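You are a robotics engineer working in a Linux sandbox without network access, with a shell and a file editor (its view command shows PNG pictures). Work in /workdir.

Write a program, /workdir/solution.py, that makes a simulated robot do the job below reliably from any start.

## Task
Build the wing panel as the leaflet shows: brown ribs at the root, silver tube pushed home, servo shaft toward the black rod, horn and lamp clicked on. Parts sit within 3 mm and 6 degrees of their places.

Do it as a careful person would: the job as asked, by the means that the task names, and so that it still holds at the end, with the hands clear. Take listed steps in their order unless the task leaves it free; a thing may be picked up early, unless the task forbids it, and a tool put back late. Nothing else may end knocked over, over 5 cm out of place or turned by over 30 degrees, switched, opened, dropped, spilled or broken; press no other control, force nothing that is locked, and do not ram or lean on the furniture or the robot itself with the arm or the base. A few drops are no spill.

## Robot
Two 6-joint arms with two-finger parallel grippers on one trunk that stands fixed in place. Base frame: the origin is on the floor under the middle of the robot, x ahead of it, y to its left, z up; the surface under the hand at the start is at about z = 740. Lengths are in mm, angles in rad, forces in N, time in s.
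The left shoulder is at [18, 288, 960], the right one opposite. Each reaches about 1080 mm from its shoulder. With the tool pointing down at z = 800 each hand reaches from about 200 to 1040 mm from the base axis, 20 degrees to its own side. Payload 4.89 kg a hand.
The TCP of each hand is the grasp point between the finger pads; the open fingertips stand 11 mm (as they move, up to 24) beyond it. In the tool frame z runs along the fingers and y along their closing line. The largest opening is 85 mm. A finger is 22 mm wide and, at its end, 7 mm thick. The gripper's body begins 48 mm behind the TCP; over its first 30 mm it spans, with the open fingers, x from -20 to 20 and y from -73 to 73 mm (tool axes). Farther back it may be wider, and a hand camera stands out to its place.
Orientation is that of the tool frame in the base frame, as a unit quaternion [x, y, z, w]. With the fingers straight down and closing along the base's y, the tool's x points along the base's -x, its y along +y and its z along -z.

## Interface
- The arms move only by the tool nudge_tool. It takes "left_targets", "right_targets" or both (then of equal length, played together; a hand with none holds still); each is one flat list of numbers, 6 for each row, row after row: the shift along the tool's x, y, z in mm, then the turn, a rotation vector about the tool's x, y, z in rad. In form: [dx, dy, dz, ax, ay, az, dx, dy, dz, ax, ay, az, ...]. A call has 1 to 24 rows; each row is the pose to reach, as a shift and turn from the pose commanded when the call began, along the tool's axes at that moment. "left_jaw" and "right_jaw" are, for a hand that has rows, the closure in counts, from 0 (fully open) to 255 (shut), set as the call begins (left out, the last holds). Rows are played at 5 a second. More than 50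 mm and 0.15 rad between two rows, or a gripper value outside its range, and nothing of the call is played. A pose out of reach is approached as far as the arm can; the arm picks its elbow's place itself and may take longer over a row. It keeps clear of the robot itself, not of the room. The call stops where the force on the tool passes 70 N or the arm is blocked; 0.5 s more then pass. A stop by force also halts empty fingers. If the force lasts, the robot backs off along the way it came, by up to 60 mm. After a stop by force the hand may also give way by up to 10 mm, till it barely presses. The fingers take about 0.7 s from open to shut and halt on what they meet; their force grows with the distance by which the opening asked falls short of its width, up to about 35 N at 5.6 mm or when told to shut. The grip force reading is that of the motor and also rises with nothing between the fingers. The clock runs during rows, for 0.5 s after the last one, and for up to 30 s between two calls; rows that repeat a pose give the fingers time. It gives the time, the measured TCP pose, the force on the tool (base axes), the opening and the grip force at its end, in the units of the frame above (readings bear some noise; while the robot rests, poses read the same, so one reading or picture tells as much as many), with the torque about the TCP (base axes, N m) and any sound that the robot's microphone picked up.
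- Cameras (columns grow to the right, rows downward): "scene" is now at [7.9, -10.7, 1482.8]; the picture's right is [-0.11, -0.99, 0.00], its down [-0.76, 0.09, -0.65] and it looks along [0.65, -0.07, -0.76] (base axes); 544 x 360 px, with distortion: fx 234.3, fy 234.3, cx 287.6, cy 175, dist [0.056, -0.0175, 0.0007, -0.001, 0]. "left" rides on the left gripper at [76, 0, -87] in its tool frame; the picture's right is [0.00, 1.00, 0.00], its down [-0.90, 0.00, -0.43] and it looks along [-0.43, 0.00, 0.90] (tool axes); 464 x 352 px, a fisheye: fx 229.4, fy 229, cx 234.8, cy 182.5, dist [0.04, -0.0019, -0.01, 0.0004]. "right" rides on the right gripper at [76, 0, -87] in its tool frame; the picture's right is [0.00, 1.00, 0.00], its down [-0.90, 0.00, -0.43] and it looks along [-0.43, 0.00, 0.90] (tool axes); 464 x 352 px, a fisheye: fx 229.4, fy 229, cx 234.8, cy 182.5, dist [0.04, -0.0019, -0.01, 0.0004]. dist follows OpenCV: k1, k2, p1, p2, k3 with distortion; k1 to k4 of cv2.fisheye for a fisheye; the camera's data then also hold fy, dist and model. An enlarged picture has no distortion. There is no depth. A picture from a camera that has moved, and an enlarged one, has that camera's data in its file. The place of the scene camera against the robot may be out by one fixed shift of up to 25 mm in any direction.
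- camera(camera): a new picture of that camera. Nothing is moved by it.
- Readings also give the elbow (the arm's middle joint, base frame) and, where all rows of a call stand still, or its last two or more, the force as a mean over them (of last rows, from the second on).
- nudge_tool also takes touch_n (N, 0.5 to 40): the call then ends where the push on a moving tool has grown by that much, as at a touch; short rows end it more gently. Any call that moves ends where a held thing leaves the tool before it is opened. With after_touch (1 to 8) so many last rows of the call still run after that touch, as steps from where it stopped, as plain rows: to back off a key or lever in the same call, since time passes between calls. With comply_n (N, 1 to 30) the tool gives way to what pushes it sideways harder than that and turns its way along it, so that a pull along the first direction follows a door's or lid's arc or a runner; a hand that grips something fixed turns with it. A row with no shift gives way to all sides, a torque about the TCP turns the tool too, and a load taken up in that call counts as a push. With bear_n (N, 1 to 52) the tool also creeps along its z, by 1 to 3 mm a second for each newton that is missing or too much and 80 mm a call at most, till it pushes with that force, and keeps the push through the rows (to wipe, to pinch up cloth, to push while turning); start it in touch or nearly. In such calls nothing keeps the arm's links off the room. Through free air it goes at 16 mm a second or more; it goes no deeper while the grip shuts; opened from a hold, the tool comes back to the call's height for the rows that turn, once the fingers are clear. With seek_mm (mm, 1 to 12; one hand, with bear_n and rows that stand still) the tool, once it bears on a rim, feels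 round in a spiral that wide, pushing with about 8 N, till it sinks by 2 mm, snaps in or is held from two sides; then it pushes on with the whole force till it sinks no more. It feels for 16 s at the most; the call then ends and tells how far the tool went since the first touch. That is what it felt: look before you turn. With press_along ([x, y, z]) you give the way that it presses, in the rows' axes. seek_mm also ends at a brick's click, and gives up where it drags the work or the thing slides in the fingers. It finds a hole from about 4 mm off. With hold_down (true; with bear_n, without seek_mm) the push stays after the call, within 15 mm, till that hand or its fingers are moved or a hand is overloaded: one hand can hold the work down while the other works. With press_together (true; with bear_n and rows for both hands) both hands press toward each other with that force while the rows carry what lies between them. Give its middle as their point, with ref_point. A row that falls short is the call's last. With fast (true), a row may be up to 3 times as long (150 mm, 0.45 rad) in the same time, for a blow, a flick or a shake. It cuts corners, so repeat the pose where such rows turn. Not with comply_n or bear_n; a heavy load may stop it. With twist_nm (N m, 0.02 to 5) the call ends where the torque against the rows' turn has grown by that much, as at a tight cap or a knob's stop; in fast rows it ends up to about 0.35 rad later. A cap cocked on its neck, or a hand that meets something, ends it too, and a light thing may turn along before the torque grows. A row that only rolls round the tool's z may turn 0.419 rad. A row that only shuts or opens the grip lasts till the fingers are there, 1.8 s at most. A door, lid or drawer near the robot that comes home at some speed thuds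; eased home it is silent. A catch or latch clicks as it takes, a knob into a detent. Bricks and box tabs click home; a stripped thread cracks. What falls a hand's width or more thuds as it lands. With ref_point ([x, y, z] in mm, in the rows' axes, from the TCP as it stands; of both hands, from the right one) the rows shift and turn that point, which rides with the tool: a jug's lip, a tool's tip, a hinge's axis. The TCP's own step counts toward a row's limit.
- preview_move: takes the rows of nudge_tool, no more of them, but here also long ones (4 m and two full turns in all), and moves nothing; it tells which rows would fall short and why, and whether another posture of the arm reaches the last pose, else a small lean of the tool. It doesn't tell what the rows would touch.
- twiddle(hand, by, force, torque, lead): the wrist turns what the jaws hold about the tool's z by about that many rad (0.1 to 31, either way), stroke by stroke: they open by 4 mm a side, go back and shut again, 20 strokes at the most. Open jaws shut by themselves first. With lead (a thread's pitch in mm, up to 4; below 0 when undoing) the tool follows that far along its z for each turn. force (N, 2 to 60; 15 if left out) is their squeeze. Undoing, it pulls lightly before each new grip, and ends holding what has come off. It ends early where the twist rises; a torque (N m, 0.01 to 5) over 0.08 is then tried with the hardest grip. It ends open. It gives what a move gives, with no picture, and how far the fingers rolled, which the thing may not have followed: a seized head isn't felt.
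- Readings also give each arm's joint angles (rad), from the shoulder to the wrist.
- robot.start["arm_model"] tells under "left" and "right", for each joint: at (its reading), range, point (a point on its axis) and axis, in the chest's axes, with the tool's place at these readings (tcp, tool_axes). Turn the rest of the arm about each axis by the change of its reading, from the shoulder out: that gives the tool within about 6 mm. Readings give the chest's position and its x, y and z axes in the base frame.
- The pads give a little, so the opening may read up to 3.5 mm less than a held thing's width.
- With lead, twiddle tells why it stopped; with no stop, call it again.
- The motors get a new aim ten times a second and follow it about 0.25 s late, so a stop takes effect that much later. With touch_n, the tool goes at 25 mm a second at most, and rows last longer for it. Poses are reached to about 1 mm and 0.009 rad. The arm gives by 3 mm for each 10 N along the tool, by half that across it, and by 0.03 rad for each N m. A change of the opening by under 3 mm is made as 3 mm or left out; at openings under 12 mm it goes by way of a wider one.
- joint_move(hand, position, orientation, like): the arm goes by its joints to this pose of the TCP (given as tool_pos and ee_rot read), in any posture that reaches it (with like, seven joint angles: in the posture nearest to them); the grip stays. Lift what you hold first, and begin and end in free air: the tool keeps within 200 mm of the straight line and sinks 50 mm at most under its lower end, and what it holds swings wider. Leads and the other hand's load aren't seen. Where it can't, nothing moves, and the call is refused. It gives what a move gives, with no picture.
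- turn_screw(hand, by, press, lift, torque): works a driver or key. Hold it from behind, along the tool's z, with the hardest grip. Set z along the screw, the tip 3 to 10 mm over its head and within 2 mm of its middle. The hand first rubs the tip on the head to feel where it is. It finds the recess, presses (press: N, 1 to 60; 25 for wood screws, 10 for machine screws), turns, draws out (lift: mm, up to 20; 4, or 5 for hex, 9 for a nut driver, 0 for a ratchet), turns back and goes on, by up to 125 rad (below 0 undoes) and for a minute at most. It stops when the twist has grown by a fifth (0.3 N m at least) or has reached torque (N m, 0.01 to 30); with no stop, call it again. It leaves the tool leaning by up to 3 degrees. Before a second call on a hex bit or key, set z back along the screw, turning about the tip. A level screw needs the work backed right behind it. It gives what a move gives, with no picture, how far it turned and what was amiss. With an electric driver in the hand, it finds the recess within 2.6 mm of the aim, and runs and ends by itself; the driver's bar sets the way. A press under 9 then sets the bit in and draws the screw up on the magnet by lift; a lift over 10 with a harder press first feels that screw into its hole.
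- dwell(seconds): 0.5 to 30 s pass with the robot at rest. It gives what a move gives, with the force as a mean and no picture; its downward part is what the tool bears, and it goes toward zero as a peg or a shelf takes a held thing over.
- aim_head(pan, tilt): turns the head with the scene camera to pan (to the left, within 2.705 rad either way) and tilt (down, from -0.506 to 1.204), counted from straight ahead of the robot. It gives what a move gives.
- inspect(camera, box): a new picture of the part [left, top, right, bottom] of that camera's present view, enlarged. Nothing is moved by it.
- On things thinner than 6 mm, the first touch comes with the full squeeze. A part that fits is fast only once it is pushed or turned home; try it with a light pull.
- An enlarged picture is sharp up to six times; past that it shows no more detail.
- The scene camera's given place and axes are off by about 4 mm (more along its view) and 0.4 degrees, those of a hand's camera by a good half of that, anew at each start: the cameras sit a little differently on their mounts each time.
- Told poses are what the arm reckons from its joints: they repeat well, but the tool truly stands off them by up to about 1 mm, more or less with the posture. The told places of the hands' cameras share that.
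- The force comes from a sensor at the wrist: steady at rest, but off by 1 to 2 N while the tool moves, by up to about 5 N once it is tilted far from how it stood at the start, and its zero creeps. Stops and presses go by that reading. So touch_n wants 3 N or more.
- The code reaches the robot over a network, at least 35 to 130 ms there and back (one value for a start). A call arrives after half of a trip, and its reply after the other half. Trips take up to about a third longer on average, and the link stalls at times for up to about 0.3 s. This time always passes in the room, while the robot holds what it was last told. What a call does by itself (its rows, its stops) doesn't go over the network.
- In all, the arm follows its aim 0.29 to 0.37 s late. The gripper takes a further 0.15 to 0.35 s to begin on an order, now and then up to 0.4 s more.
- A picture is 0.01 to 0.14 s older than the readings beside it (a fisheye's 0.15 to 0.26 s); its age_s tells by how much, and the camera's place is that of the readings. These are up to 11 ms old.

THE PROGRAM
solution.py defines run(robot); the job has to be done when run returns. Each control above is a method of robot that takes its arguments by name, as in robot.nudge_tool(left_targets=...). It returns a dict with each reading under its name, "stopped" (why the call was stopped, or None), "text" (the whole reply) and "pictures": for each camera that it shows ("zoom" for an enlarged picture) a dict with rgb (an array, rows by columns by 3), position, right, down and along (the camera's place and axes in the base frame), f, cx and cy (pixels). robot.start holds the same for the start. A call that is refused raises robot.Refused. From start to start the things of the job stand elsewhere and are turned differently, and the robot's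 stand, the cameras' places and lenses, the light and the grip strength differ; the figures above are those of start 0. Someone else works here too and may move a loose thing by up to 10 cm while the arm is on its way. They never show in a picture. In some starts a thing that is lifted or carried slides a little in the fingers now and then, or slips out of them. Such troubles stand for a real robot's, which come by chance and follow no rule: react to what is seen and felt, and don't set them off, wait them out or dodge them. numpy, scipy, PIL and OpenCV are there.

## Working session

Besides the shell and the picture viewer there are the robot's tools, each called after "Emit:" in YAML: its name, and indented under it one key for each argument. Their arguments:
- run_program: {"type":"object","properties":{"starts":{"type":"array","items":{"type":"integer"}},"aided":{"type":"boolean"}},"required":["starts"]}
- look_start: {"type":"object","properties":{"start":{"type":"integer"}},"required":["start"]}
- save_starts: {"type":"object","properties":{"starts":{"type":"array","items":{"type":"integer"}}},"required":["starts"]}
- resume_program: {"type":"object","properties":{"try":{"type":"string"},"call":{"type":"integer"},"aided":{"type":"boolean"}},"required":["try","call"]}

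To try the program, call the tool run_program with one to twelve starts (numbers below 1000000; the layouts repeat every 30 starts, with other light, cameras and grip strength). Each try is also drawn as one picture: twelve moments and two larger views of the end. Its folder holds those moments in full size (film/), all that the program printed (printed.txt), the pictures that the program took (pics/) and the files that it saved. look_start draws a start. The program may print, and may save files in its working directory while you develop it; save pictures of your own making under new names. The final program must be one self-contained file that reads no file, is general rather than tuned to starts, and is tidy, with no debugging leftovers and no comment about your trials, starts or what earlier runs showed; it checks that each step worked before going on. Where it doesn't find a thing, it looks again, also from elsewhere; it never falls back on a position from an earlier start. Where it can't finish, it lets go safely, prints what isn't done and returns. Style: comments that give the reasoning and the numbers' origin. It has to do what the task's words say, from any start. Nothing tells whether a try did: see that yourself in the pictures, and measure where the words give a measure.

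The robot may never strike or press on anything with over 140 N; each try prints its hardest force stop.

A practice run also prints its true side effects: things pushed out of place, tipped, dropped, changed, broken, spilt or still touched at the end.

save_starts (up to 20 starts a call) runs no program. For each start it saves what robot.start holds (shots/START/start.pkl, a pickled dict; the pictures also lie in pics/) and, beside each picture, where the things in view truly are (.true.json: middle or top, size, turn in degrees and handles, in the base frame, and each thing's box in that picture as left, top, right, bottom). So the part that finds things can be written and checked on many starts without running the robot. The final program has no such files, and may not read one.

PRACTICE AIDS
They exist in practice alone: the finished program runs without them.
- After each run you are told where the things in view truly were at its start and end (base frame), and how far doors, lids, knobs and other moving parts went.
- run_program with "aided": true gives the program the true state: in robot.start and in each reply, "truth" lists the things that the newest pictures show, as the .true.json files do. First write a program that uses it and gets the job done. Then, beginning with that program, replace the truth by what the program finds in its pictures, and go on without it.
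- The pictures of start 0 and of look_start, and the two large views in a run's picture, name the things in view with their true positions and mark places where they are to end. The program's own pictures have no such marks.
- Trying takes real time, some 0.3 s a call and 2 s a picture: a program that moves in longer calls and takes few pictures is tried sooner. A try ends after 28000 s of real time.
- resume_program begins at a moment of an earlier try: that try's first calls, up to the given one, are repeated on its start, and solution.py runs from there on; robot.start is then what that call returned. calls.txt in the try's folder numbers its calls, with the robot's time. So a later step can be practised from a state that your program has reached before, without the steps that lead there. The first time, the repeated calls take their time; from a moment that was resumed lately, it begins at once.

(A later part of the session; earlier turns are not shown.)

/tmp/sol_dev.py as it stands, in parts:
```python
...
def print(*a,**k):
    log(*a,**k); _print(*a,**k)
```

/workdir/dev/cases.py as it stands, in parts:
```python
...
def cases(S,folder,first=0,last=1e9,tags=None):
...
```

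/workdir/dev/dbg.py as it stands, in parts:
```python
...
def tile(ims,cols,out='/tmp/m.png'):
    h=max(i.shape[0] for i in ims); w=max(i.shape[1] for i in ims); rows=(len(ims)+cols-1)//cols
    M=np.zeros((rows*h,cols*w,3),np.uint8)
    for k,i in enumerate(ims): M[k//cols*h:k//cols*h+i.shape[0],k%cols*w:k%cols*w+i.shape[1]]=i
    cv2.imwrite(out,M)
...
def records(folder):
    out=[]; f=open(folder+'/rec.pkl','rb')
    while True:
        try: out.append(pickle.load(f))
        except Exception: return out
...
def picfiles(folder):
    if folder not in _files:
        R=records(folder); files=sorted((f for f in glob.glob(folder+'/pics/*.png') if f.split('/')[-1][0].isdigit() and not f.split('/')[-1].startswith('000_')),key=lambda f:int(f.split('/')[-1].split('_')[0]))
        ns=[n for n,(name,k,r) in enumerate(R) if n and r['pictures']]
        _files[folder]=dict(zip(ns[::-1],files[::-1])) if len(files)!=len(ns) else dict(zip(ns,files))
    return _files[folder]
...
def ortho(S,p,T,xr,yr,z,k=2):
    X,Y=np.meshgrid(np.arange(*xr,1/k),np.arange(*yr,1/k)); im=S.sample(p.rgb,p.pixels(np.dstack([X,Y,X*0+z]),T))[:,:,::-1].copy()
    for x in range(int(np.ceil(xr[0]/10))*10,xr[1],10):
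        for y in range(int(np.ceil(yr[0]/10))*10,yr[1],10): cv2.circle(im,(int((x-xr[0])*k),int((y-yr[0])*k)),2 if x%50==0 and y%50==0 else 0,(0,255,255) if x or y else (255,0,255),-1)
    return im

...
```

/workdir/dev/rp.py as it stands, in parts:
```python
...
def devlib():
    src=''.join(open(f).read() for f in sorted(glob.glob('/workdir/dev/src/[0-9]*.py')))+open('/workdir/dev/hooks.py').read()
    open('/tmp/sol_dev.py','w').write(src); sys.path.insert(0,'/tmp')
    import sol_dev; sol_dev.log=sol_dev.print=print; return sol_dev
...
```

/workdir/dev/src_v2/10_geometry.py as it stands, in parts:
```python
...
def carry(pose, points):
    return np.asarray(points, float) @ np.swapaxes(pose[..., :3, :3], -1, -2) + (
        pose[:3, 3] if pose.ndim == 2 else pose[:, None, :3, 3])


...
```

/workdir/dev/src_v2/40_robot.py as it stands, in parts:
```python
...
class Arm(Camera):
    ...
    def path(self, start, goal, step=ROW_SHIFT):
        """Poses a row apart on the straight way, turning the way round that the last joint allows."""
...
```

```bash
cd /workdir; cat dev/src/60_build.py; cat dev/hooks.py
```

```text
# ---------------------------------------------------------------------------------------------- building

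@dataclass
class Seat:
    """A place of the wing and the kind of part that belongs there."""
    name: str
    kind: Kind
    pose: np.ndarray        # in the frame of the base
    entry: float            # mm from the first touch to home
    base: 'Seat' = None     # the seat of the part that it goes on; None for the jig
    clicks: bool = False
    part: Thing = None

    @property
    def target(self):
        return (self.base.part.pose if self.base else np.eye(4)) @ self.pose


def leaflet_steps():
    """The seats in the leaflet's order."""
    spanwise = math.pi / 2
    tip = Seat('wing tip', WING_TIP, frame(25, TIP_SLOT, BED), 9.4)
    mount = Seat('servo mount', SERVO_MOUNT, frame(30, -215, 45.6), 12.4)
    servo = Seat('servo', AILERON_SERVO, frame(z=-6.2), 18.6, mount)
    return [Seat('lower spar', SPRUCE_SPAR, frame(0, -164, BED, spanwise), 7.3),
            *(Seat(f'rib {number}', BROWN_RIB if number <= 3 else BALSA_RIB, frame(25, y, BED), 9.4)
              for number, y in enumerate(SLOTS, 1)),
            tip,
            Seat('front top spar', SPRUCE_SPAR, frame(0, -163.6, 52, spanwise), 6),
            Seat('rear top spar', SPRUCE_SPAR, frame(60, -163.6, 44.3, spanwise), 7),
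            Seat('trailing edge', EDGE_STRIP, frame(122.6, -157, BED, -spanwise), 7),
            Seat('black rod', CARBON_ROD, frame(-46, -163.6, 45.2, spanwise), 7.5),
            Seat('silver tube', SILVER_TUBE, frame(22, -40.5, 40, spanwise), 135),
            mount, servo,
            Seat('lamp', RED_LAMP, frame(-0.8, 2, 28.1), 6.1, tip, True),
            Seat('horn', SERVO_HORN, frame(SHAFT, 0, 29.6), 4.8, servo, True)]


TOP_SPARS = Shape([box((-5, 5), (-339, 11), (52, 58)), box((55, 65), (-339, 11), (44.3, 50.3))])
RUBS = ((0, 0), (1, 0), (-1, 0), (0, 1), (0, -1), (2, 0), (-2, 0))     # mm; the seats are tightest along x
PLAY = 10.0     # mm by which the fingers open wider than a part


def tool_on_part(x, z, yaw, lean):
    """The tool's pose on a part, with the fingertips' middle at (x, 0, z) and their lower corner kept as high."""
    return frame(x, 0, z + 9 * abs(math.sin(lean)), yaw) @ DOWN @ turn(y=lean) @ frame(z=-FINGERTIP)


class Builder(Bench):
    def __init__(self, robot):
        super().__init__(robot)
        self.seats = leaflet_steps()
        self.failed_grips = []      # poses of the tool at which taking a part went wrong

    def plan(self, part, target, arms=None, room=0.4):
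        """How to take the part so that one arm can also put it on the target.

        Gives the arm, the tool's pose on the part, and the part's pose and target, turned to suit if it is
        symmetric; or None."""
        kind = part.kind
        fingers = gripper(round(kind.width + PLAY))
        turns = [frame(yaw=k * math.tau / kind.turns) for k in range(kind.turns)]
        arms = arms or (self.arms if part.pose[1, 3] > -330 else self.arms[::-1])

        def best_turn(arm, pose, grip):
            options = []
            for tool, turned in ((pose @ t @ grip, pose @ t) for t in turns):
                if arm.reaches(tool) and arm.reaches(raised(tool, 45)):
                    gap = min(self.room(fingers, raised(tool, height), part, enough=3.0) for height in (0, 12))
                    strain = 0.1 * abs(arm.roll(tool)) + max(0, 1 - arm.posture(tool)[0] / 30)
                    failures = sum(norm((tool - failed)[:3, 3]) < 4 for failed in self.failed_grips)
                    options.append((gap - strain - 2 * failures, gap, turned))
            return max(options, key=lambda option: option[0], default=(-FREE, -FREE, None))

        plans = []
        for lean, arm, (rank, (x, z)), yaw in product((0, -0.2, 0.2, -0.4, 0.4), arms, enumerate(kind.grips),
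                                                      (0, math.pi)):
            cost = 4 * abs(lean) + 0.5 * arms.index(arm) + 0.3 * rank
            if plans and max(plan[0] for plan in plans) > 3 - cost:
                continue
            grip = tool_on_part(x, z, yaw, lean)
            take, put = best_turn(arm, part.pose, grip), best_turn(arm, target, grip)
            if min(take[1], put[1]) > room:
                plans.append((min(take[0], put[0]) - cost, arm, grip, take[2], put[2]))
        return max(plans, key=lambda plan: plan[0])[1:] if plans else None

    def sight(self, part, target):
        """Looks at the part from where the hand will take it; gives that hand, or None if the part isn't there.

        Of a long part, an end is seen first."""
        plan = self.plan(part, target) or self.plan(part, part.pose, room=-FREE)
        if plan is None:
            return None
        arm, grip, part.pose, _ = plan
        kind, pictures, blockers = part.kind, [], self.blockers(part)
        shifts = [0.0]
        if part.shape in (SPAR, STRIP, ROD, TUBE):
            shifts.insert(0, math.copysign(part.shape.high[0] - 35, grip[0, 0]) - grip[0, 3])
        for shift in shifts:
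            self.travel(arm, arm.pulled_in(raised(part.pose @ frame(shift) @ grip, 60)), kind.width + PLAY)
            pictures.append(arm.look(around(part.shape, part.pose, 20)))
        # Seen edge on, a rib hardly shows which end is which; the head has seen that from the side.
        _, pose = recognise(pictures, part.shape, kind.colour, part.pose, blockers, 0.3 if part.shape is RIB else 0.04)
        seen = min(support([picture], part.shape, kind.colour, pose, blockers) for picture in pictures)
        log('   sight', untwist(inv(part.pose) @ pose) * DEG, round(seen, 2))  #DEV
        show('sight', pictures, [(part.shape, pose, blockers)])  #DEV
        part.pose = pose
        return arm if seen > SEEN else None

    def find(self, part, target):
        """Goes from guess to guess until a hand sees the part; gives that hand."""
        part.trace = part.trace if part.pose is None else part.pose
        for part.pose in self.guesses(part):
            arm = self.sight(part, target)
            if arm:
                return arm
            part.pose = None
        raise Trouble(f'the {part.kind.name} was not found')

    def pick(self, arm, part, target):
        """Takes the part that the arm has just seen; gives the target, turned to suit."""
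        arm, grip, part.pose, target = self.plan(part, target, (arm,))
        tool = part.pose @ grip
        log('   plan', arm.name, untwist(grip @ frame(z=FINGERTIP))[:3], 'lean', np.degrees(np.arccos(-grip[2, 2])).round(), 'roll', round(arm.roll(tool), 2), round(arm.roll(target @ grip), 2))  #DEV
        self.travel(arm, raised(tool, part.shape.high[2] - grip[2, 3] + FINGERTIP + 14), part.kind.width + PLAY, 5)
        if arm.feel(tool, 5, 4) and arm.tool[2, 3] - tool[2, 3] > 1.5:
            self.failed_grips.append(tool)
            raise Trouble(f'the fingers met something on their way to the {part.kind.name}')
        miss = untwist(inv(tool) @ arm.tool)
        arm.set_fingers(0)
        log('   closed', arm.width, 'miss', miss * DEG, 'force', arm.reading('wrist_force'))  #DEV
        if not -3.5 < arm.width - part.kind.width < 1.5 or arm.width < 1.5:
            arm.set_fingers(part.kind.width + PLAY)
            self.failed_grips.append(tool)
            raise Trouble(f'the fingers did not close on the {part.kind.name}')
        # The fingers centre and align the part; only along their faces does it keep the offset that it had.
        arm.held, arm.grip, arm.origin = part, grip @ twist(miss * (1, 0, 1, 0, 1, 0)), arm.tool
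        arm.move(raised(arm.tool, 25))
        return target

    def let_go(self, arm):
        """Frees the hand after trouble: what it still holds goes back to where it was taken."""
        part = arm.held
        if part and arm.width > part.kind.width - 3.5:
            self.travel(arm, raised(arm.origin, 30))
            arm.feel(arm.origin, 5, 3)
            arm.held, part.pose = None, arm.tool @ inv(arm.grip)
            arm.set_fingers(part.kind.width + PLAY)
        elif part:
            log('   DROP at', untwist(inv(arm.origin @ inv(arm.grip)) @ arm.tool @ inv(arm.grip)) * DEG, 'call', self.link.robot.n, 't', self.link.reply['clock'])  #DEV
            arm.held, part.pose = None, arm.origin @ inv(arm.grip)
        if arm.tool[2, 3] < 80:
            arm.move(raised(arm.tool, 100 - arm.tool[2, 3]))

    def measure(self, arm, seat):
        """Sees how the held part sits in the fingers and where its seat is, both in the same pictures."""
        part, shape, colour = arm.held, arm.held.shape, arm.held.kind.colour
        part.pose = arm.tool @ inv(arm.grip)
        near = carry(arm.tool, box((-15, 110), (-60, 60), (20, 50)))
        pictures = [arm.look(near)]
        if shape.radius < 50:
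            pictures.append(arm.look(np.vstack([around(shape, pose, 10) for pose in (part.pose, seat.target)])))
        self.anchor(arm, pictures)
        if shape.radius > 50:
            pictures.append(self.head.look(around(shape, part.pose, 20)))
            pictures[-1].blockers.append(arm.body)
            self.anchor(self.head, pictures[-1:])
        else:
            pictures = pictures[1:]
        # A part can only slide along the fingers' faces and pivot between them.
        seen, pose = confirm(pictures, shape, 'pale' if colour == 'white' else colour, part.pose,
                             (0.7, 0.4, 0.3, 0.005, 0.005, 0.01), (7, 0, 5, 0, min(0.25, 9 / shape.radius), 0),
                             self.blockers(part))
        log('   held', untwist(inv(part.pose) @ pose) * DEG, round(seen, 2), 'jig', untwist(arm.jig)[:3])  #DEV
        if seen < 0.2:
            raise Trouble(f'the {part.kind.name} is not seen in the fingers')
        part.pose, arm.grip = pose, inv(pose) @ arm.tool
        if seat.base:
            base = seat.base.part
            before = base.pose  #DEV
            base.pose = refine(pictures, base.shape, base.pose, (1, 1, 0.2, 0.01, 0.01, 0.03), None,
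                               self.blockers(base))
            log('   base', untwist(inv(before) @ base.pose) * DEG)  #DEV
            show('base', pictures, [(base.shape, base.pose, self.blockers(base))])  #DEV
        elif seat.kind is SERVO_MOUNT:
            spars = [thing for thing in self.things if thing.kind is SPRUCE_SPAR]
            shift = refine(pictures, TOP_SPARS, np.eye(4), (1, 1e-3, 1e-3, 1e-5, 1e-5, 1e-5), None,
                           self.blockers(*spars))
            log('   spars', untwist(shift))  #DEV
            seat.pose = frame(30 + shift[0, 3] - seat.pose[0, 3]) @ seat.pose

    def put(self, arm, seat, turned):
        """Lowers the held part into its seat, or slides the tube in, and lets go."""
        part = arm.held
        way = np.array([0, 1.0, 0]) if seat.kind is SILVER_TUBE else UP
        sideways = np.array([[1.0, 0, 0], np.cross(way, (1, 0, 0))])

        def tool_at(distance, shift=(0, 0)):
            return frame(*way * distance + shift @ sideways) @ seat.target @ turned @ arm.grip

        def short():
            return (arm.tool - tool_at(0))[:3, 3] @ way

        def goes_home():
            """Where it jams, the part is rubbed sideways under a light push until it drops in."""
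            for shift in RUBS:
                if any(shift):
                    arm.move(tool_at(short() - 1, shift))
                for distance in (*np.arange(short() - 40, 5, -40), -3.5):
                    if arm.feel(tool_at(distance, shift), 5, 3 if distance > 0 else 1.5):
                        break
                log('   feel', shift, untwist(inv(seat.target @ turned) @ arm.tool @ inv(arm.grip)) * DEG, arm.reading('wrist_force'))  #DEV
                if short() < (3.2 if seat.clicks else 1.8):
                    return not seat.clicks or self.click(arm, tool_at(-12, shift))
            return False

        hover = seat.entry + (22 if seat.kind is SILVER_TUBE else 7)
        self.travel(arm, tool_at(hover + 6), room=8)
        for _ in range(3):
            for _ in range(3):
                before = tool_at(hover)
                arm.move(before)
                self.measure(arm, seat)
                change = untwist(inv(before) @ tool_at(hover))
                if norm(change[:3]) + part.shape.radius * norm(change[3:]) < 2.5:
                    break
            arm.move(tool_at(seat.entry + 3))
            log('   at entry', untwist(inv(seat.target @ turned) @ arm.tool @ inv(arm.grip)) * DEG, arm.reading('wrist_force'))  #DEV
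            if goes_home():
                break
            arm.move(frame(*way * (hover - short())) @ arm.tool)
        else:
            raise Trouble(f'the {seat.name} does not go home')
        part.pose, arm.held = seat.target, None
        arm.set_fingers(part.kind.width + PLAY)
        arm.move(raised(arm.tool, 50))

    def click(self, arm, beyond):
        """Presses toward a pose beyond the seat, harder each time, until the part is heard to snap on."""
        self.link.heard = ''
        for force in (12, 18, 24, 30):
            arm.feel(beyond, force, 1.5)
            log('   press', force, arm.tool[:3, 3] - beyond[:3, 3] - 12 * UP, arm.reading('wrist_force'), self.link.heard)  #DEV
            if 'snap' in self.link.heard or 'click' in self.link.heard:
                return True
        return False

    def inspect(self, arm, seat):
        """Looks at a part that was put in its seat, and tells whether it sits right."""
        part = seat.part
        shape = part.shape
        pictures = [arm.look(carry(arm.tool, box((-30, 110), (-60, 60), (70, 100))))]
        if shape.radius < 50:
            pictures.append(arm.look(around(shape, part.pose, 10)))
        self.anchor(arm, pictures)
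        if shape.radius > 50:
            pictures.append(self.head.look(around(shape, part.pose, 20)))
            pictures[-1].blockers.append(arm.body)
            self.anchor(self.head, pictures[-1:])
        tilt = min(0.15, 6 / shape.radius)
        seen, part.pose = confirm(pictures, shape, part.kind.colour, seat.target, (1, 1, 0.2, 0.005, 0.005, 0.03),
                                  (6, 4, 6, 0.03, tilt, tilt), self.blockers(part))
        log('   placed', untwist(inv(seat.target) @ part.pose) * DEG, round(seen, 2))  #DEV

    def fit(self, seat):
        """Gets a part into the seat, with as many new beginnings as slips and moved parts call for."""
        loose = [thing for thing in self.things if thing.kind is seat.kind and not thing.placed]
        part = min(loose, key=lambda thing: FREE if thing.pose is None else norm((thing.pose - seat.target)[:3, 3]))
        for _ in range(6):
            try:
                for arm in self.arms:
                    self.let_go(arm)
                arm = self.find(part, seat.target)
                stop = seat if self.plan(part, seat.target) else self.stopover(part, seat)
                if not self.plan(part, stop.target, (arm,)):
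                    arm = self.find(part, stop.target)
                target = self.pick(arm, part, stop.target)
                self.put(arm, stop, inv(stop.target) @ target)
                if stop is seat:
                    seat.part, part.placed = part, True
                    self.inspect(arm, seat)
                    return
            except Trouble as trouble:
                print(f'{seat.name}: {trouble}')
        raise Trouble(f'the {seat.name} could not be fitted')

    def stopover(self, part, seat):
        """A free place where one arm can leave the part for the other, which reaches the seat."""
        if part.shape is RIB:
            places = [frame(25, y, BED) for y in SLOTS[3:]]
        else:
            places = [frame(x, y, 0, yaw) for x in (-120, -180) for y in range(-450, 150, 50) for yaw in (0, 1.57)]
        start = part.pose
        for place in places:
            if self.room(part.shape, raised(place, 3), part) > 0 and self.plan(part, place):
                part.pose = place
                onward = self.plan(part, seat.target)
                part.pose = start
                if onward:
                    return Seat(f'stopover of the {seat.name}', part.kind, place, 9.4 if part.shape is RIB else 2)
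        raise Trouble(f'the {part.kind.name} is out of reach')

    def prepare(self):
        self.find_jig()
        self.survey()
        for thing in self.things:  #DEV
            log(thing.kind.name if thing.kind else '-', None if thing.pose is None else (untwist(thing.pose) * DEG)[[0, 1, 5]].round(), end='; ')  #DEV
        for arm in self.arms:
            self.park(self.left if arm is self.right else self.right)
            self.calibrate(arm)

    def build(self):
        for seat in self.seats:
            if seat.part is None:
                log('==', seat.name, 'call', self.link.robot.n, 't', self.link.reply['clock']); snapshot(self)  #DEV
                self.fit(seat)
        for arm in self.arms:
            self.park(arm)


def run(robot):
    builder = Builder(robot)
    try:
        builder.prepare()
        builder.build()
    except Trouble as trouble:
        print(trouble)


# ---- development only
import pickle as _pk, io as _io, base64 as _b64, zlib as _zl
np.set_printoptions(precision=2,suppress=True,linewidth=170,legacy='1.25')
def _pack(r):
    r=dict(r); r['pictures']={k:{**v,'rgb':None} for k,v in r.get('pictures',{}).items()}
    r.pop('arm_model',None); r['text']=r.get('text','')[:2500]; return r
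class _Rec:
    def __init__(s,robot):
        s._r=robot; s.start=robot.start; s.Refused=robot.Refused; s._f=open('rec.pkl','wb'); s.n=0
        _pk.dump(('start',{},_pack(robot.start)),s._f)
    def __getattr__(s,name):
        def f(**k):
            s.n+=1
            r=getattr(s._r,name)(**k)
            _pk.dump((name,k,_pack(r)),s._f); s._f.flush(); return r
        return f
def _names():
    return {k:v for k,v in globals().items() if isinstance(v,(Shape,Kind)) or (isinstance(v,type) and v.__module__==Shape.__module__)}
def snapshot(builder):
    robot=builder.link.robot
    if getattr(robot,'replay',False) is True: return
    builder.link.reply=_pack(builder.link.reply)
    for c in (builder.head,*builder.arms): c.data={**c.data,'rgb':None}
    with open(f'state_{robot.n+_OFFSET[0]}.pkl','wb') as f: _pickler(f,robot).dump(builder)
def restore(data,robot):
    names={**_names(),'robot':robot}
    class U(_pk.Unpickler):
        def persistent_load(s,k): return gripper(*k) if isinstance(k,tuple) else names[k]
    return U(_io.BytesIO(data)).load()
_run=run; _OFFSET=[0]; _STATE=None
def run(robot):
    robot=robot if getattr(robot,'replay',False) is True else _Rec(robot)
    if _STATE:
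        builder=restore(_zl.decompress(_b64.b64decode(_STATE)),robot)
        builder.link.reply={**builder.link.reply,**robot.start}
        Builder.prepare=lambda self:None
        Builder.__new__=lambda cls,*a:builder
        Builder.__init__=lambda self,*a:None
    _run(robot)
DEG=np.array([1,1,1,57.3,57.3,57.3]); _shown=[0]; SHOW=[None]
_cases=[]
def _pickler(f,robot=None):
    ids={id(v):k for k,v in _names().items()}; ids[id(robot)]='robot'
    class P(_pk.Pickler):
        def persistent_id(s,o): return ids.get(id(o)) or getattr(o,'_key',None) if isinstance(o,Shape) else ids.get(id(o)) if o is not None else None
    return P(f)
_gripper=gripper
def gripper(*a):
    g=_gripper(*a); g._key=a; return g
_picture=Camera.picture
def _numbered(self,*a):
    p=_picture(self,*a); p.call=self.link.robot.n; p.mat=self.mat; return p
Camera.picture=_numbered
def show(tag,pictures,items,*extra):
    _shown[0]+=1
    if SHOW[0]: return SHOW[0](_shown[0],tag,pictures,items)
    if not _cases: _cases.append(open('cases.pkl','wb'))
    f=_io.BytesIO(); _pickler(f).dump((tag,[(p.call,p.focal,p.centre,p.pose,p.mat,p.blockers) for p in pictures],items,extra))
    _pk.dump(f.getvalue(),_cases[0]); _cases[0].flush()
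_print=print; _log=[]
def log(*a,**k):
    # the long log goes to a file, so that the reply of a run stays short
    if _log==[]: _log.append(open('log.txt','w'))
    _print(*a,**k,file=_log[0],flush=True)
def print(*a,**k):
    log(*a,**k); _print(*a,**k)
```

```bash
cd /workdir; cat /tmp/e.py; cat dev/ed.py dev/cases.py dev/changes.py dev/rp.py dev/mont.py
```

```text
import sys; sys.path.insert(0,'/workdir/dev')
from ed import sub
sub('10_geometry.py',
"from functools import lru_cache\nfrom itertools import product","from functools import cached_property, lru_cache\nfrom itertools import islice, product",
"def unit(v):",'''def shifted(pose, way):
    return frame(*way) @ pose


def raised(pose, height):
    return frame(z=height) @ pose


def turned(pose, pivot, rotation):
    """The pose after a turn, given as a rotation vector, about a fixed point."""
    return twist([*pivot, *rotation]) @ frame(*-pivot) @ pose


def swing(start, end):
    """The rotation vector that takes one direction to another by the shortest way."""
    axis = np.cross(start, end)
    return unit(axis) * math.atan2(norm(axis), start @ end)


def tilt(pose):
    """How far the pose's z is from upright."""
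    return math.acos(np.clip(pose[2, 2], -1, 1))


def unit(v):''',
('class Shape:','        self.planes = []'),'''class Shape:
    """A union of convex solids, each given by its corners, with sample points along its outer edges.

    A white spot is a point that shows white whatever the colour of the rest."""

    def __init__(self, solids, spacing=2.0, white_spot=None):
        self.solids, self.white_spot = solids, white_spot
        self.corners = np.vstack(solids)
''',
"    def distance(self, points):",'''    @cached_property
    def skin(self):
        """Points strewn evenly over the surface, and their normals, each as long as the area that it stands for."""
        hulls = [ConvexHull(corners) for corners in self.solids]
        triangles = np.vstack([hull.points[hull.simplices] for hull in hulls])
        areas = norm(np.cross(*(triangles[:, k] - triangles[:, 0] for k in (1, 2))), axis=1) / 2
        count = 360
        drawn = np.searchsorted(np.cumsum(areas), (np.arange(count) + 0.5) / count * areas.sum())
        points = np.einsum('nk,nkd->nd', np.random.default_rng(0).dirichlet((1, 1, 1), count), triangles[drawn])
        normals = np.vstack([hull.equations[:, :3] for hull in hulls])[drawn]
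        outer = self.distance(points + 0.05 * normals) > 0
        return points[outer], normals[outer] * areas.sum() / count

    def settle(self, pose):
        """The pose in which the shape comes to rest on the table: it tips onto the facet that is under its weight."""
        volumes = [ConvexHull(corners).volume for corners in self.solids]
        weight = np.average([(corners.min(0) + corners.max(0)) / 2 for corners in self.solids], 0, volumes)
        facets = ConvexHull(self.corners).equations
        for _ in range(12):
            depths = -(facets @ (*weight, 1)) / np.maximum(facets[:, :3] @ -pose[2, :3], 1e-6)
            pose = turned(pose, carry(pose, weight), swing(pose[:3, :3] @ facets[depths.argmin(), :3], -UP))
        return raised(pose, -self.lowest(pose))

    def lowest(self, pose):
        return carry(pose, self.corners)[:, 2].min()

    def distance(self, points):''')

sub('20_models.py',
"(1.7, 34.4)), SHAFT, 0, 16)], 1.0)","(1.7, 34.4)), SHAFT, 0, 16)], 1.0, (SHAFT, 0, 33))",
('@dataclass(frozen=True)\nclass Kind:',None),'''DOWN = np.diag([-1.0, 1.0, -1.0, 1.0])      # the tool with its fingers down, closing along y, its camera toward -x
FINGERTIP = 24.0                            # how far nearly shut fingers reach beyond the TCP
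ACROSS, LENGTHWISE, EDGEWISE = np.eye(4), frame(yaw=math.pi / 2), turn(x=math.pi / 2)   # closing along y, x, z


@dataclass(frozen=True, eq=False)
class Grip:
    tool: np.ndarray    # the tool's pose in the part's frame
    width: float
    cost: float         # about 1 for each thing that makes it less sure


def grips(closing, width, places, leans=(0, -0.2, 0.2, -0.4, 0.4), camera_sides=(0, math.pi)):
    """Grips round the places (x, z), the better ones first, with the tool leaning about the closing line.

    The place may lie more or less deep between the pads; close to the table, a leaning tool gets to it only with
    a corner of the pads."""
    found = []
    for (rank, (x, z)), lean, side, depth in product(enumerate(places), leans, camera_sides, (9, 6, 4, 2.7, 1.6)):
        for offset in (0, -6, 6, -9, 9) if abs(lean) % math.pi > 0.5 else (0,):
            tool = frame(x, 0, z) @ closing @ turn(y=lean) @ frame(yaw=side) @ DOWN @ frame(offset, 0, depth - FINGERTIP)
            cost = 0.3 * rank + 4 * abs(lean) * (abs(lean) < 0.5) + 4 / depth + 4 / (11 - abs(offset))
            found.append(Grip(tool, width, cost))
    return sorted(found, key=lambda grip: grip.cost)


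@dataclass(frozen=True, eq=False)
class Kind:
    """What there is to know about one sort of part."""
    name: str
    shape: Shape
    colour: str
    shelf: float        # the height at which it is laid out
    grips: list         # those with which it can go into the wing
    rescues: list       # those that serve to set it right after a fall
    likenesses: tuple = (np.eye(4),)    # turns after which it is the same part


def along(xs, z):
    return [(x, z) for x in xs]


FROM_EITHER_SIDE = (0, math.pi)
SLANTS = (-0.96, -0.79, -0.61, 0.61, 0.79, 0.96)    # a part turns over by a quarter as the tool swings through upright
END_FOR_END = (np.eye(4), frame(yaw=math.pi))
# Long parts are taken where the fingers later pass between ribs, saddles and rests; after a fall, anywhere.
GAPS, ANYWHERE = (6.5, 51.5, -51), (0, 30, -30, 65, -65, 100, -100, 135, -135)
FOIL_GRIPS = along((0, -8, 8, 25, -30, 40, -48), 19)
FOIL_EDGES = along((-25, -5, -45, 15, 45), 14)      # where top and bottom run nearly parallel


def foil_rescues(half):
    """Across top and bottom, a little way in from either face."""
    return sorted((Grip(frame(y=side * (half - 2) * -1) @ grip.tool, float(np.interp(x + 85, *zip(*FOIL_TOP))),
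                        grip.cost + 0.3 * rank)
                   for rank, (x, _) in enumerate(FOIL_EDGES) for side, lean in ((1, 0), (-1, math.pi))
                   for grip in grips(EDGEWISE, 0, [(x, np.interp(x + 85, *zip(*FOIL_TOP)) / 2)], (lean,))),
                  key=lambda grip: grip.cost)
''')
def sub(f,*pairs):
    p='/workdir/dev/src/'+f; s=open(p).read()
    for a,b in zip(pairs[::2],pairs[1::2]):
        if isinstance(a,tuple):
            i=s.index(a[0]); j=s.index(a[1],i) if a[1] else len(s); s=s[:i]+b+s[j:]
        else:
            assert a in s,(f,a); s=s.replace(a,b)
    open(p,'w').write(s)
"""cases.py folder first last [cols] [scale] [tags]: draws the fits that a run made between those calls"""
import sys; sys.path.insert(0,'/workdir/dev')
from rp import *
def cases(S,folder,first=0,last=1e9,tags=None):
    f=open(folder+'/cases.pkl','rb'); files=picfiles(folder)
    while True:
        try: tag,ps,items,extra=S.restore(pickle.load(f),None)
        except EOFError: return
        if not first<=ps[-1][0]<=last or (tags and tag not in tags): continue
        pictures=[]
        for call,focal,centre,pose,mat,bl in ps:
            p=S.Picture(cv2.imread(files[call])[:,:,::-1].copy(),focal,centre,pose,mat); p.blockers=bl; p.call=call; pictures.append(p)
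        yield tag,pictures,items,extra
def name(S,sh): return next(k for k,v in vars(S).items() if v is sh)
if __name__=='__main__':
    S=devlib(); a=sys.argv; ims=[]; sc=float(a[5]) if len(a)>5 else 1
    for tag,pictures,items,extra in cases(S,a[1],int(a[2]),int(a[3]),a[6].split(',') if len(a)>6 else None):
        for p in pictures:
            im=None
            for (sh,T,bl),c in list(zip(items,((255,0,255),(0,255,255))))[::-1]: im=draw(S,p,sh,T,im,c,sc,bl)
            cv2.putText(im,f'{p.call} {tag}',(3,14),0,.5,(0,0,255),1); ims.append(im)
    tile(ims,int(a[4]) if len(a)>4 else 4)
"""changes.py folder first last [side]: prints, call by call, the things whose true pose changed"""
import sys; sys.path.insert(0,'/workdir/dev')
from dbg import *
R=records(sys.argv[1]); known=[]
for n in range(0,min(len(R),int(sys.argv[3])+1)):
    name,k,r=R[n]; t=r.get('truth') or []; out=[]
    for x in t:
        key=(x['name'],np.array(x['centre']),x['yaw'],x['tilt'])
        if not any(a==key[0] and np.abs(c-key[1]).max()<1.5 and abs((y-key[2]+180)%360-180)<2 and abs(ti-key[3])<2 for a,c,y,ti in known):
            known.append(key); out.append(f"{x['name']} {[int(v) for v in x['centre']]} y{x['yaw']:.0f} t{x['tilt']}")
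    if out and n>=int(sys.argv[2]):
        side='left' if 'left_targets' in k or k.get('hand')=='left' else 'right'
        print(n,name[:5],r.get('clock'),side[0],r.get(side+'_tool_pos'),r.get(side+'_width'),(r.get('stopped') or '')[:30],'|','; '.join(out)[:260])
"""rp.py folder state_call upto [cols] [scale] [tags]: replays a part of a run with the present code, drawing the fits"""
import sys,os,glob,importlib.util; sys.path.insert(0,'/workdir/dev')
from dbg import *
def devlib():
    src=''.join(open(f).read() for f in sorted(glob.glob('/workdir/dev/src/[0-9]*.py')))+open('/workdir/dev/hooks.py').read()
    open('/tmp/sol_dev.py','w').write(src); sys.path.insert(0,'/tmp')
    import sol_dev; sol_dev.log=sol_dev.print=print; return sol_dev
def load(S,folder,call,upto=None,base=0):
    r=Replay(folder,upto); r.n=call-base
    b=S.restore(open(f'{folder}/state_{call}.pkl','rb').read(),r); return b
if __name__=='__main__':
    S=devlib(); folder=sys.argv[1]; call=int(sys.argv[2]); upto=int(sys.argv[3]); cols=int(sys.argv[4]) if len(sys.argv)>4 else 4
    sc=float(sys.argv[5]) if len(sys.argv)>5 else 1; tags=sys.argv[6].split(',') if len(sys.argv)>6 else None
    base=min(int(f.split('_')[-1][:-4]) for f in glob.glob(folder+'/state_*.pkl')); base=base if records(folder)[0][2].get('clock',0)>1 else 0
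    b=load(S,folder,call,upto-base,base); ims=[]
    def show(n,tag,pictures,items):
        if tags and tag not in tags: return
        for p in pictures:
            im=None
            for (sh,T,bl),c in zip(items,((255,0,255),(0,255,255))): im=draw(S,p,sh,T,im,c,sc,bl)
            cv2.putText(im,f'{b.link.robot.n+base} {tag}',(3,14),0,.5,(0,0,255),1); ims.append(im)
    S.SHOW[0]=show
    try: b.build()
    except (End,S.Trouble) as e: print(e)
    if ims: tile(ims,cols)
import sys,cv2,numpy as np
# usage: mont.py out cols [rot] files...
out=sys.argv[1]; cols=int(sys.argv[2]); fs=sys.argv[3:]
rot=False; sc=1.0
while fs[0] in('rot',) or fs[0].startswith('s='):
    if fs[0]=='rot': rot=True
    else: sc=float(fs[0][2:])
    fs=fs[1:]
ims=[cv2.imread(f) for f in fs]
if rot: ims=[i[::-1,::-1].copy() for i in ims]
if sc!=1: ims=[cv2.resize(i,None,fx=sc,fy=sc,interpolation=cv2.INTER_CUBIC if sc>1 else cv2.INTER_AREA) for i in ims]
h=max(i.shape[0] for i in ims); w=max(i.shape[1] for i in ims)
rows=(len(ims)+cols-1)//cols
M=np.zeros((rows*h,cols*w,3),np.uint8)
for k,i in enumerate(ims):
    i=i.copy(); cv2.putText(i,fs[k].split('/')[-1][:-4],(3,12),0,0.4,(0,255,255),1)
    M[k//cols*h:k//cols*h+i.shape[0],k%cols*w:k%cols*w+i.shape[1]]=i
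cv2.imwrite(out,M)
```

```bash
cd /workdir; ls runs | tail -12; ls runs/020_start4 | head -30; sed -n 1,79p dev/dbg.py; grep -h "placed" runs/019*/log.txt runs/020*/log.txt | head -60
```

```text
016_start0
017_start0
018_start0
018_start6
019_start0
019_start12
020_start1
020_start2
020_start3
020_start4
020_start5
020_start8
calls.txt
cases.pkl
film
film.png
log.txt
pics
printed.txt
rec.pkl
solution.py
state_102.pkl
state_129.pkl
state_153.pkl
state_40.pkl
state_74.pkl
import json,sys,glob,cv2,numpy as np
np.set_printoptions(precision=2,suppress=True,linewidth=170)
def lib(upto=99):
    src=''.join(open(f).read() for f in sorted(glob.glob('/workdir/dev/src/[0-9]*.py')) if int(f.split('/')[-1][:2])<=upto)
    open('/tmp/sol_lib.py','w').write(src); sys.path.insert(0,'/tmp')
    import sol_lib; return sol_lib
def loadpic(path):
    c=json.load(open(path+'.json')); c['rgb']=cv2.imread(path+'.png')[:,:,::-1].copy(); return c
def tile(ims,cols,out='/tmp/m.png'):
    h=max(i.shape[0] for i in ims); w=max(i.shape[1] for i in ims); rows=(len(ims)+cols-1)//cols
    M=np.zeros((rows*h,cols*w,3),np.uint8)
    for k,i in enumerate(ims): M[k//cols*h:k//cols*h+i.shape[0],k%cols*w:k%cols*w+i.shape[1]]=i
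    cv2.imwrite(out,M)
def truth(s):
    out={}
    for cam in('scene','left','right'):
        t=json.load(open(f'/workdir/shots/{s}/pics/000_{cam}.true.json')); t=t if isinstance(t,list) else t['things']
        for x in t: out[(x['name'],tuple(x['centre']))]=x
    return list(out.values())
def told(S,d):
    T=np.eye(4); T[:3,:3]=S.Rotation.from_matrix(np.c_[d['right'],d['down'],d['along']]).as_matrix(); T[:3,3]=d['position']; return T
def pic(S,path):
    d=loadpic(path); m=S.mat_colour(d['rgb']); return S.Picture(d['rgb'],d['f'],(d['cx'],d['cy']),S.frame(z=-740)@told(S,d),S.MAT if m is None else m)
def draw(S,p,shape,T,im=None,col=(255,0,255),sc=1,blockers=()):
    if im is None: im=cv2.resize(p.rgb[:,:,::-1].copy(),None,fx=sc,fy=sc,interpolation=cv2.INTER_CUBIC)
    e=S.Edges(p,shape,T,blockers,5000)
    if len(e):
        for u,v in p.pixels(e.points,T): cv2.circle(im,(int(((u+.5)*sc-.5)*8),int(((v+.5)*sc-.5)*8)),5,col,-1,cv2.LINE_AA,3)
    return im
import pickle
def records(folder):
    out=[]; f=open(folder+'/rec.pkl','rb')
    while True:
        try: out.append(pickle.load(f))
        except Exception: return out
_files={}
def picfiles(folder):
    if folder not in _files:
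        R=records(folder); files=sorted((f for f in glob.glob(folder+'/pics/*.png') if f.split('/')[-1][0].isdigit() and not f.split('/')[-1].startswith('000_')),key=lambda f:int(f.split('/')[-1].split('_')[0]))
        ns=[n for n,(name,k,r) in enumerate(R) if n and r['pictures']]
        _files[folder]=dict(zip(ns[::-1],files[::-1])) if len(files)!=len(ns) else dict(zip(ns,files))
    return _files[folder]
def unpack(r,folder,n):
    def rgb(k):
        im=cv2.imread(picfiles(folder)[n] if n else f'{folder}/pics/000_{k}.png'); return None if im is None else im[:,:,::-1].copy()
    r=dict(r); r['pictures']={k:{**v,'rgb':rgb(k)} for k,v in r['pictures'].items()}; return r
class End(BaseException): pass
class Replay:
    replay=True
    class Refused(Exception): pass
    def __init__(s,folder,upto=None):
        s.recs=records(folder); s.folder=folder; s.start=unpack(s.recs[0][2],folder,0); s.n=0; s.upto=upto
    def __getattr__(s,name):
        def f(**k):
            s.n+=1
            if s.n>=len(s.recs) or (s.upto and s.n>s.upto): raise End('end of record')
            if s.recs[s.n][0]!=name: raise End(f'diverged at {s.n}: {name} vs {s.recs[s.n][0]}')
            return unpack(s.recs[s.n][2],s.folder,s.n)
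        return f
NAMES={'spruce spar':('SPAR',0),'plywood rib':('RIB',90),'balsa rib':('RIB',90),'white wing tip':('TIP',90),'carbon rod':('ROD',0),'aluminium joiner tube':('TUBE',0),'trailing edge strip':('STRIP',0),'servo mount':('MOUNT',90),'aileron servo':('SERVO',0)}
def truepose(S,t):
    "pose of the part's model in the base frame (upright parts only)"
    sh,off=NAMES[t['name']]; sh=getattr(S,sh)
    return sh,S.frame(*t['centre'],np.radians(t['yaw']+off))@S.frame(*-sh.middle)
def silhouette(S,p,sh,T):
    m=np.zeros(p.rgb.shape[:2],np.uint8)
    for so in sh.solids: cv2.fillConvexPoly(m,cv2.convexHull((p.pixels(so,T).clip(-3000,3000)*16).astype(np.int32)),1,cv2.LINE_8,4)
    return m
def pano(S,folder,name='pano'):
    d=pickle.load(open(f'{folder}/{name}.pkl','rb')); rgb=cv2.imdecode(d['png'],1); return S.Picture(rgb,d['focal'],d['centre'],d['pose'],S.mat_colour(rgb))
def ortho(S,p,T,xr,yr,z,k=2):
    X,Y=np.meshgrid(np.arange(*xr,1/k),np.arange(*yr,1/k)); im=S.sample(p.rgb,p.pixels(np.dstack([X,Y,X*0+z]),T))[:,:,::-1].copy()
    for x in range(int(np.ceil(xr[0]/10))*10,xr[1],10):
        for y in range(int(np.ceil(yr[0]/10))*10,yr[1],10): cv2.circle(im,(int((x-xr[0])*k),int((y-yr[0])*k)),2 if x%50==0 and y%50==0 else 0,(0,255,255) if x or y else (255,0,255),-1)
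    return im

class Still:
    class Refused(Exception): pass
    def __init__(s,n): s.start=pickle.load(open(f'/workdir/shots/{n}/start.pkl','rb'))
   placed [ 0.22  0.03  0.17 -0.    0.   -0.13] 0.61
   placed [-0.03  0.49  0.08  0.08  0.08  0.05] 0.6
   placed [-0.08 -0.03  0.05  0.03  0.02 -0.11] 0.58
   placed [ 0.73  0.37  0.06  0.09  0.05 -0.03] 0.59
   placed [-0.08  0.02  0.09 -0.07  0.07 -0.14] 0.68
   placed [-0.36 -0.01  0.11  0.01  0.1   0.21] 0.68
   placed [ 0.14 -0.14  0.13 -0.02  0.14 -0.06] 0.7
   placed [-0.18 -0.06  0.16 -0.04  0.13  0.08] 0.71
   placed [ 0.05  0.13  0.22 -0.08  0.12  0.03] 0.49
   placed [-0.79 -0.09  0.19 -0.   -0.1  -0.03] 0.72
   placed [ 0.08  0.07  0.08 -0.01 -0.08 -0.08] 0.67
   placed [-0.26  0.78  0.13  0.06  0.03 -0.12] 0.73
   placed [ 0.35 -1.    0.04  0.   -0.04 -0.06] 0.61
   placed [-0.87  1.85  0.34 -0.02  0.17 -1.54] 0.49
   placed [ 0.52  0.21  0.   -0.03 -0.04 -0.04] 0.43
   placed [-0.12 -0.23  0.03  0.01  0.06 -0.15] 0.46
   placed [-0.51  0.16 -0.03 -0.   -0.01 -0.02] 0.74
   placed [ 1.23 -0.95  0.04  0.01  0.01  0.17] 0.75
   placed [-0.44  0.3   0.15 -0.    0.07 -0.01] 0.59
   placed [-0.02 -0.17  0.16  0.03  0.08  0.1 ] 0.52
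   placed [ 0.1   0.15  0.16  0.01  0.03 -0.13] 0.6
   placed [-0.48  0.11  0.11  0.05  0.1   0.07] 0.57
   placed [-0.13  0.12  0.11  0.03  0.06 -0.14] 0.7
   placed [-0.35 -0.    0.08  0.03  0.08  0.08] 0.71
   placed [-0.    0.09  0.13 -0.    0.   -0.11] 0.67
   placed [ 0.55 -0.12  0.07  0.01  0.08  0.02] 0.63
   placed [-0.42  0.1   0.04  0.05  0.01 -0.08] 0.59
   placed [-0.19 -0.18  0.05  0.07  0.03 -0.07] 0.56
   placed [-0.58  0.22  0.08  0.03  0.04 -0.18] 0.71
   placed [-0.25  0.21  0.07  0.09  0.02 -0.07] 0.7
   placed [-0.24 -0.29  0.06 -0.03  0.03 -0.13] 0.71
   placed [-0.09 -0.04  0.08 -0.06  0.06 -0.35] 0.72
   placed [ 0.02 -0.28  0.08 -0.07  0.1   0.07] 0.49
   placed [ 0.61 -0.4   0.11 -0.   -0.04  0.16] 0.75
   placed [-0.06 -0.29  0.1  -0.01 -0.03 -0.06] 0.68
   placed [0.55 0.55 0.17 0.05 0.1  0.2 ] 0.75
   placed [ 0.14 -0.   -0.03 -0.    0.03 -0.03] 0.59
   placed [-0.83 -0.46  1.91  0.    0.07  0.82] 0.53
   placed [ 0.04 -0.25  0.05 -0.03 -0.12 -0.23] 0.52
   placed [ 0.08  0.36  0.09 -0.01  0.04 -0.03] 0.66
   placed [ 0.69  0.33  0.08  0.02  0.06 -0.02] 0.5
   placed [ 0.14  0.16  0.05  0.1   0.   -0.06] 0.56
   placed [0.43 0.27 0.03 0.13 0.   0.02] 0.57
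   placed [ 0.11  0.36  0.03  0.07  0.   -0.06] 0.67
   placed [ 0.03  0.2   0.04 -0.04  0.03 -0.17] 0.68
   placed [ 0.08 -0.04  0.05  0.01  0.08 -0.18] 0.68
   placed [-0.26 -0.42  0.08 -0.02  0.1  -0.09] 0.7
   placed [-0.09  0.03  0.1  -0.05  0.05 -0.3 ] 0.49
   placed [-0.22  0.12  0.06 -0.01  0.01  0.06] 0.74
   placed [ 0.65 -0.42  0.16 -0.01 -0.03  0.16] 0.66
   placed [ 0.11  0.35  0.08 -0.01  0.05  0.01] 0.65
   placed [ 0.33 -0.02  0.07 -0.    0.01  0.2 ] 0.62
   placed [-0.18 -0.18  0.09  0.06  0.06  0.12] 0.58
   placed [-0.29  0.37  0.08  0.06  0.    0.05] 0.56
   placed [-0.42 -0.15  0.1  -0.03  0.04  0.11] 0.59
   placed [-0.27 -0.18  0.08  0.03 -0.02  0.11] 0.7
   placed [-0.29 -0.24  0.01 -0.03  0.05  0.12] 0.69
   placed [ 0.05  0.17  0.06 -0.06  0.08 -0.15] 0.72
   placed [-0.48  0.36  0.04 -0.1  -0.01 -0.05] 0.5
   placed [ 0.09  0.    0.03 -0.01  0.02  0.  ] 0.73
```

```bash
cd /workdir; python - <<'E'
import sys; sys.path.insert(0,'dev')
from dbg import *
f='runs/020_start4'; R=records(f); F=picfiles(f)
ns=[n for n in F if R[n][1].get('camera')=='scene' and R[n][0]=='inspect' and n>153]
print(sorted(ns)[:30])
ns=sorted(ns)[:6]
tile([cv2.imread(F[n]) for n in ns[::-1]],3)
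E
```

```text
[174, 175, 176, 177, 178, 179, 180, 181]
```

View /tmp/m.png

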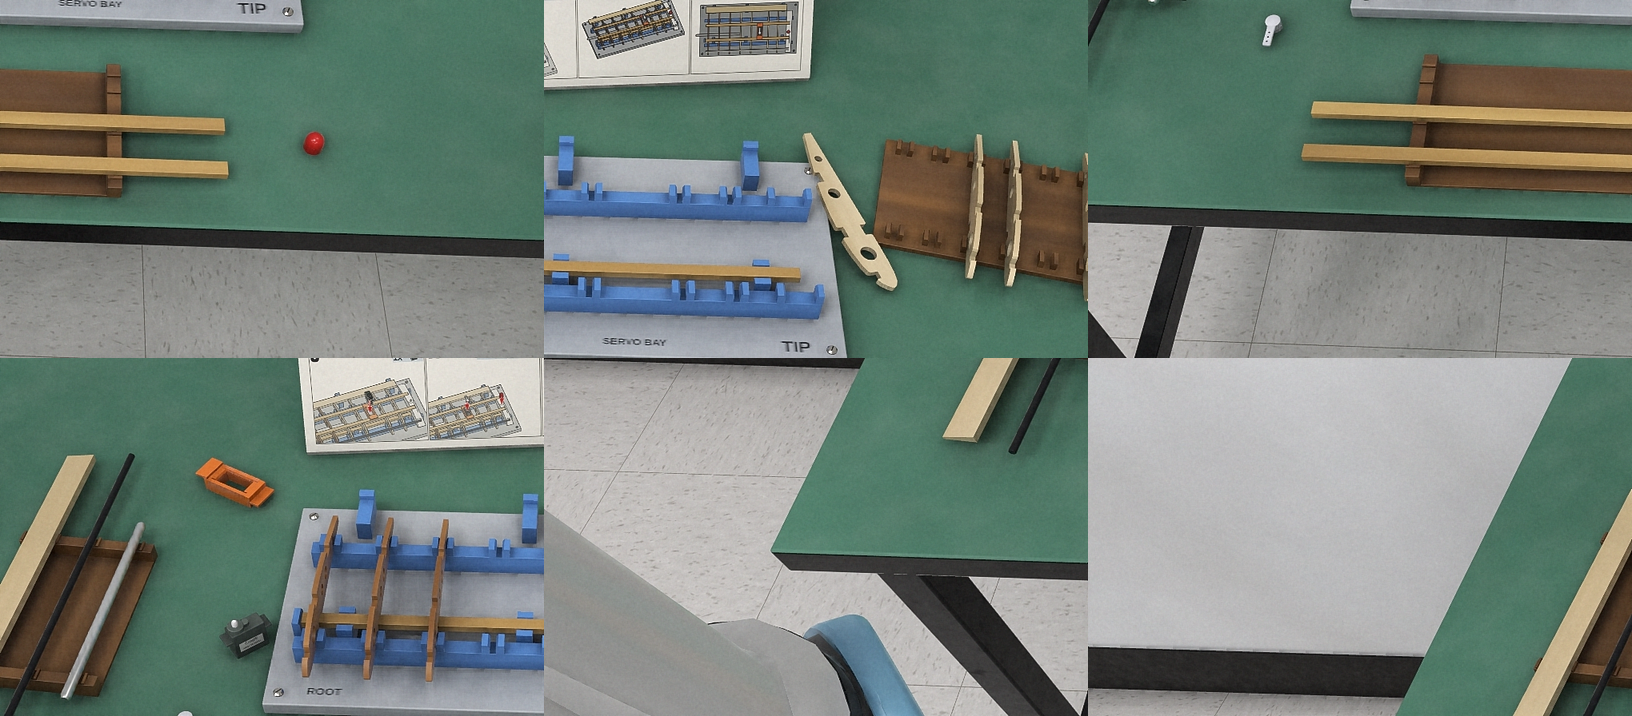

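```bash
cd /workdir; python - <<'E'
import sys; sys.path.insert(0,'dev')
from cases import *
S=devlib(); ims=[]
for tag,pictures,items,extra in cases(S,'runs/019_start0',150,260,['sight']):
    sh,T,bl=items[0]
    if sh is not S.RIB: continue
    p=pictures[-1]; print(p.call, S.carry(S.inv(T),p.eye))
    for z in (0,8):
        ims.append(ortho(S,p,T,(-75,80),(-45,45),z,4))
    if len(ims)>=4: break
tile(ims,2)
E
```

```text
171 [-72.32  -0.57 181.16]
197 [-73.34  -0.7  181.23]
```

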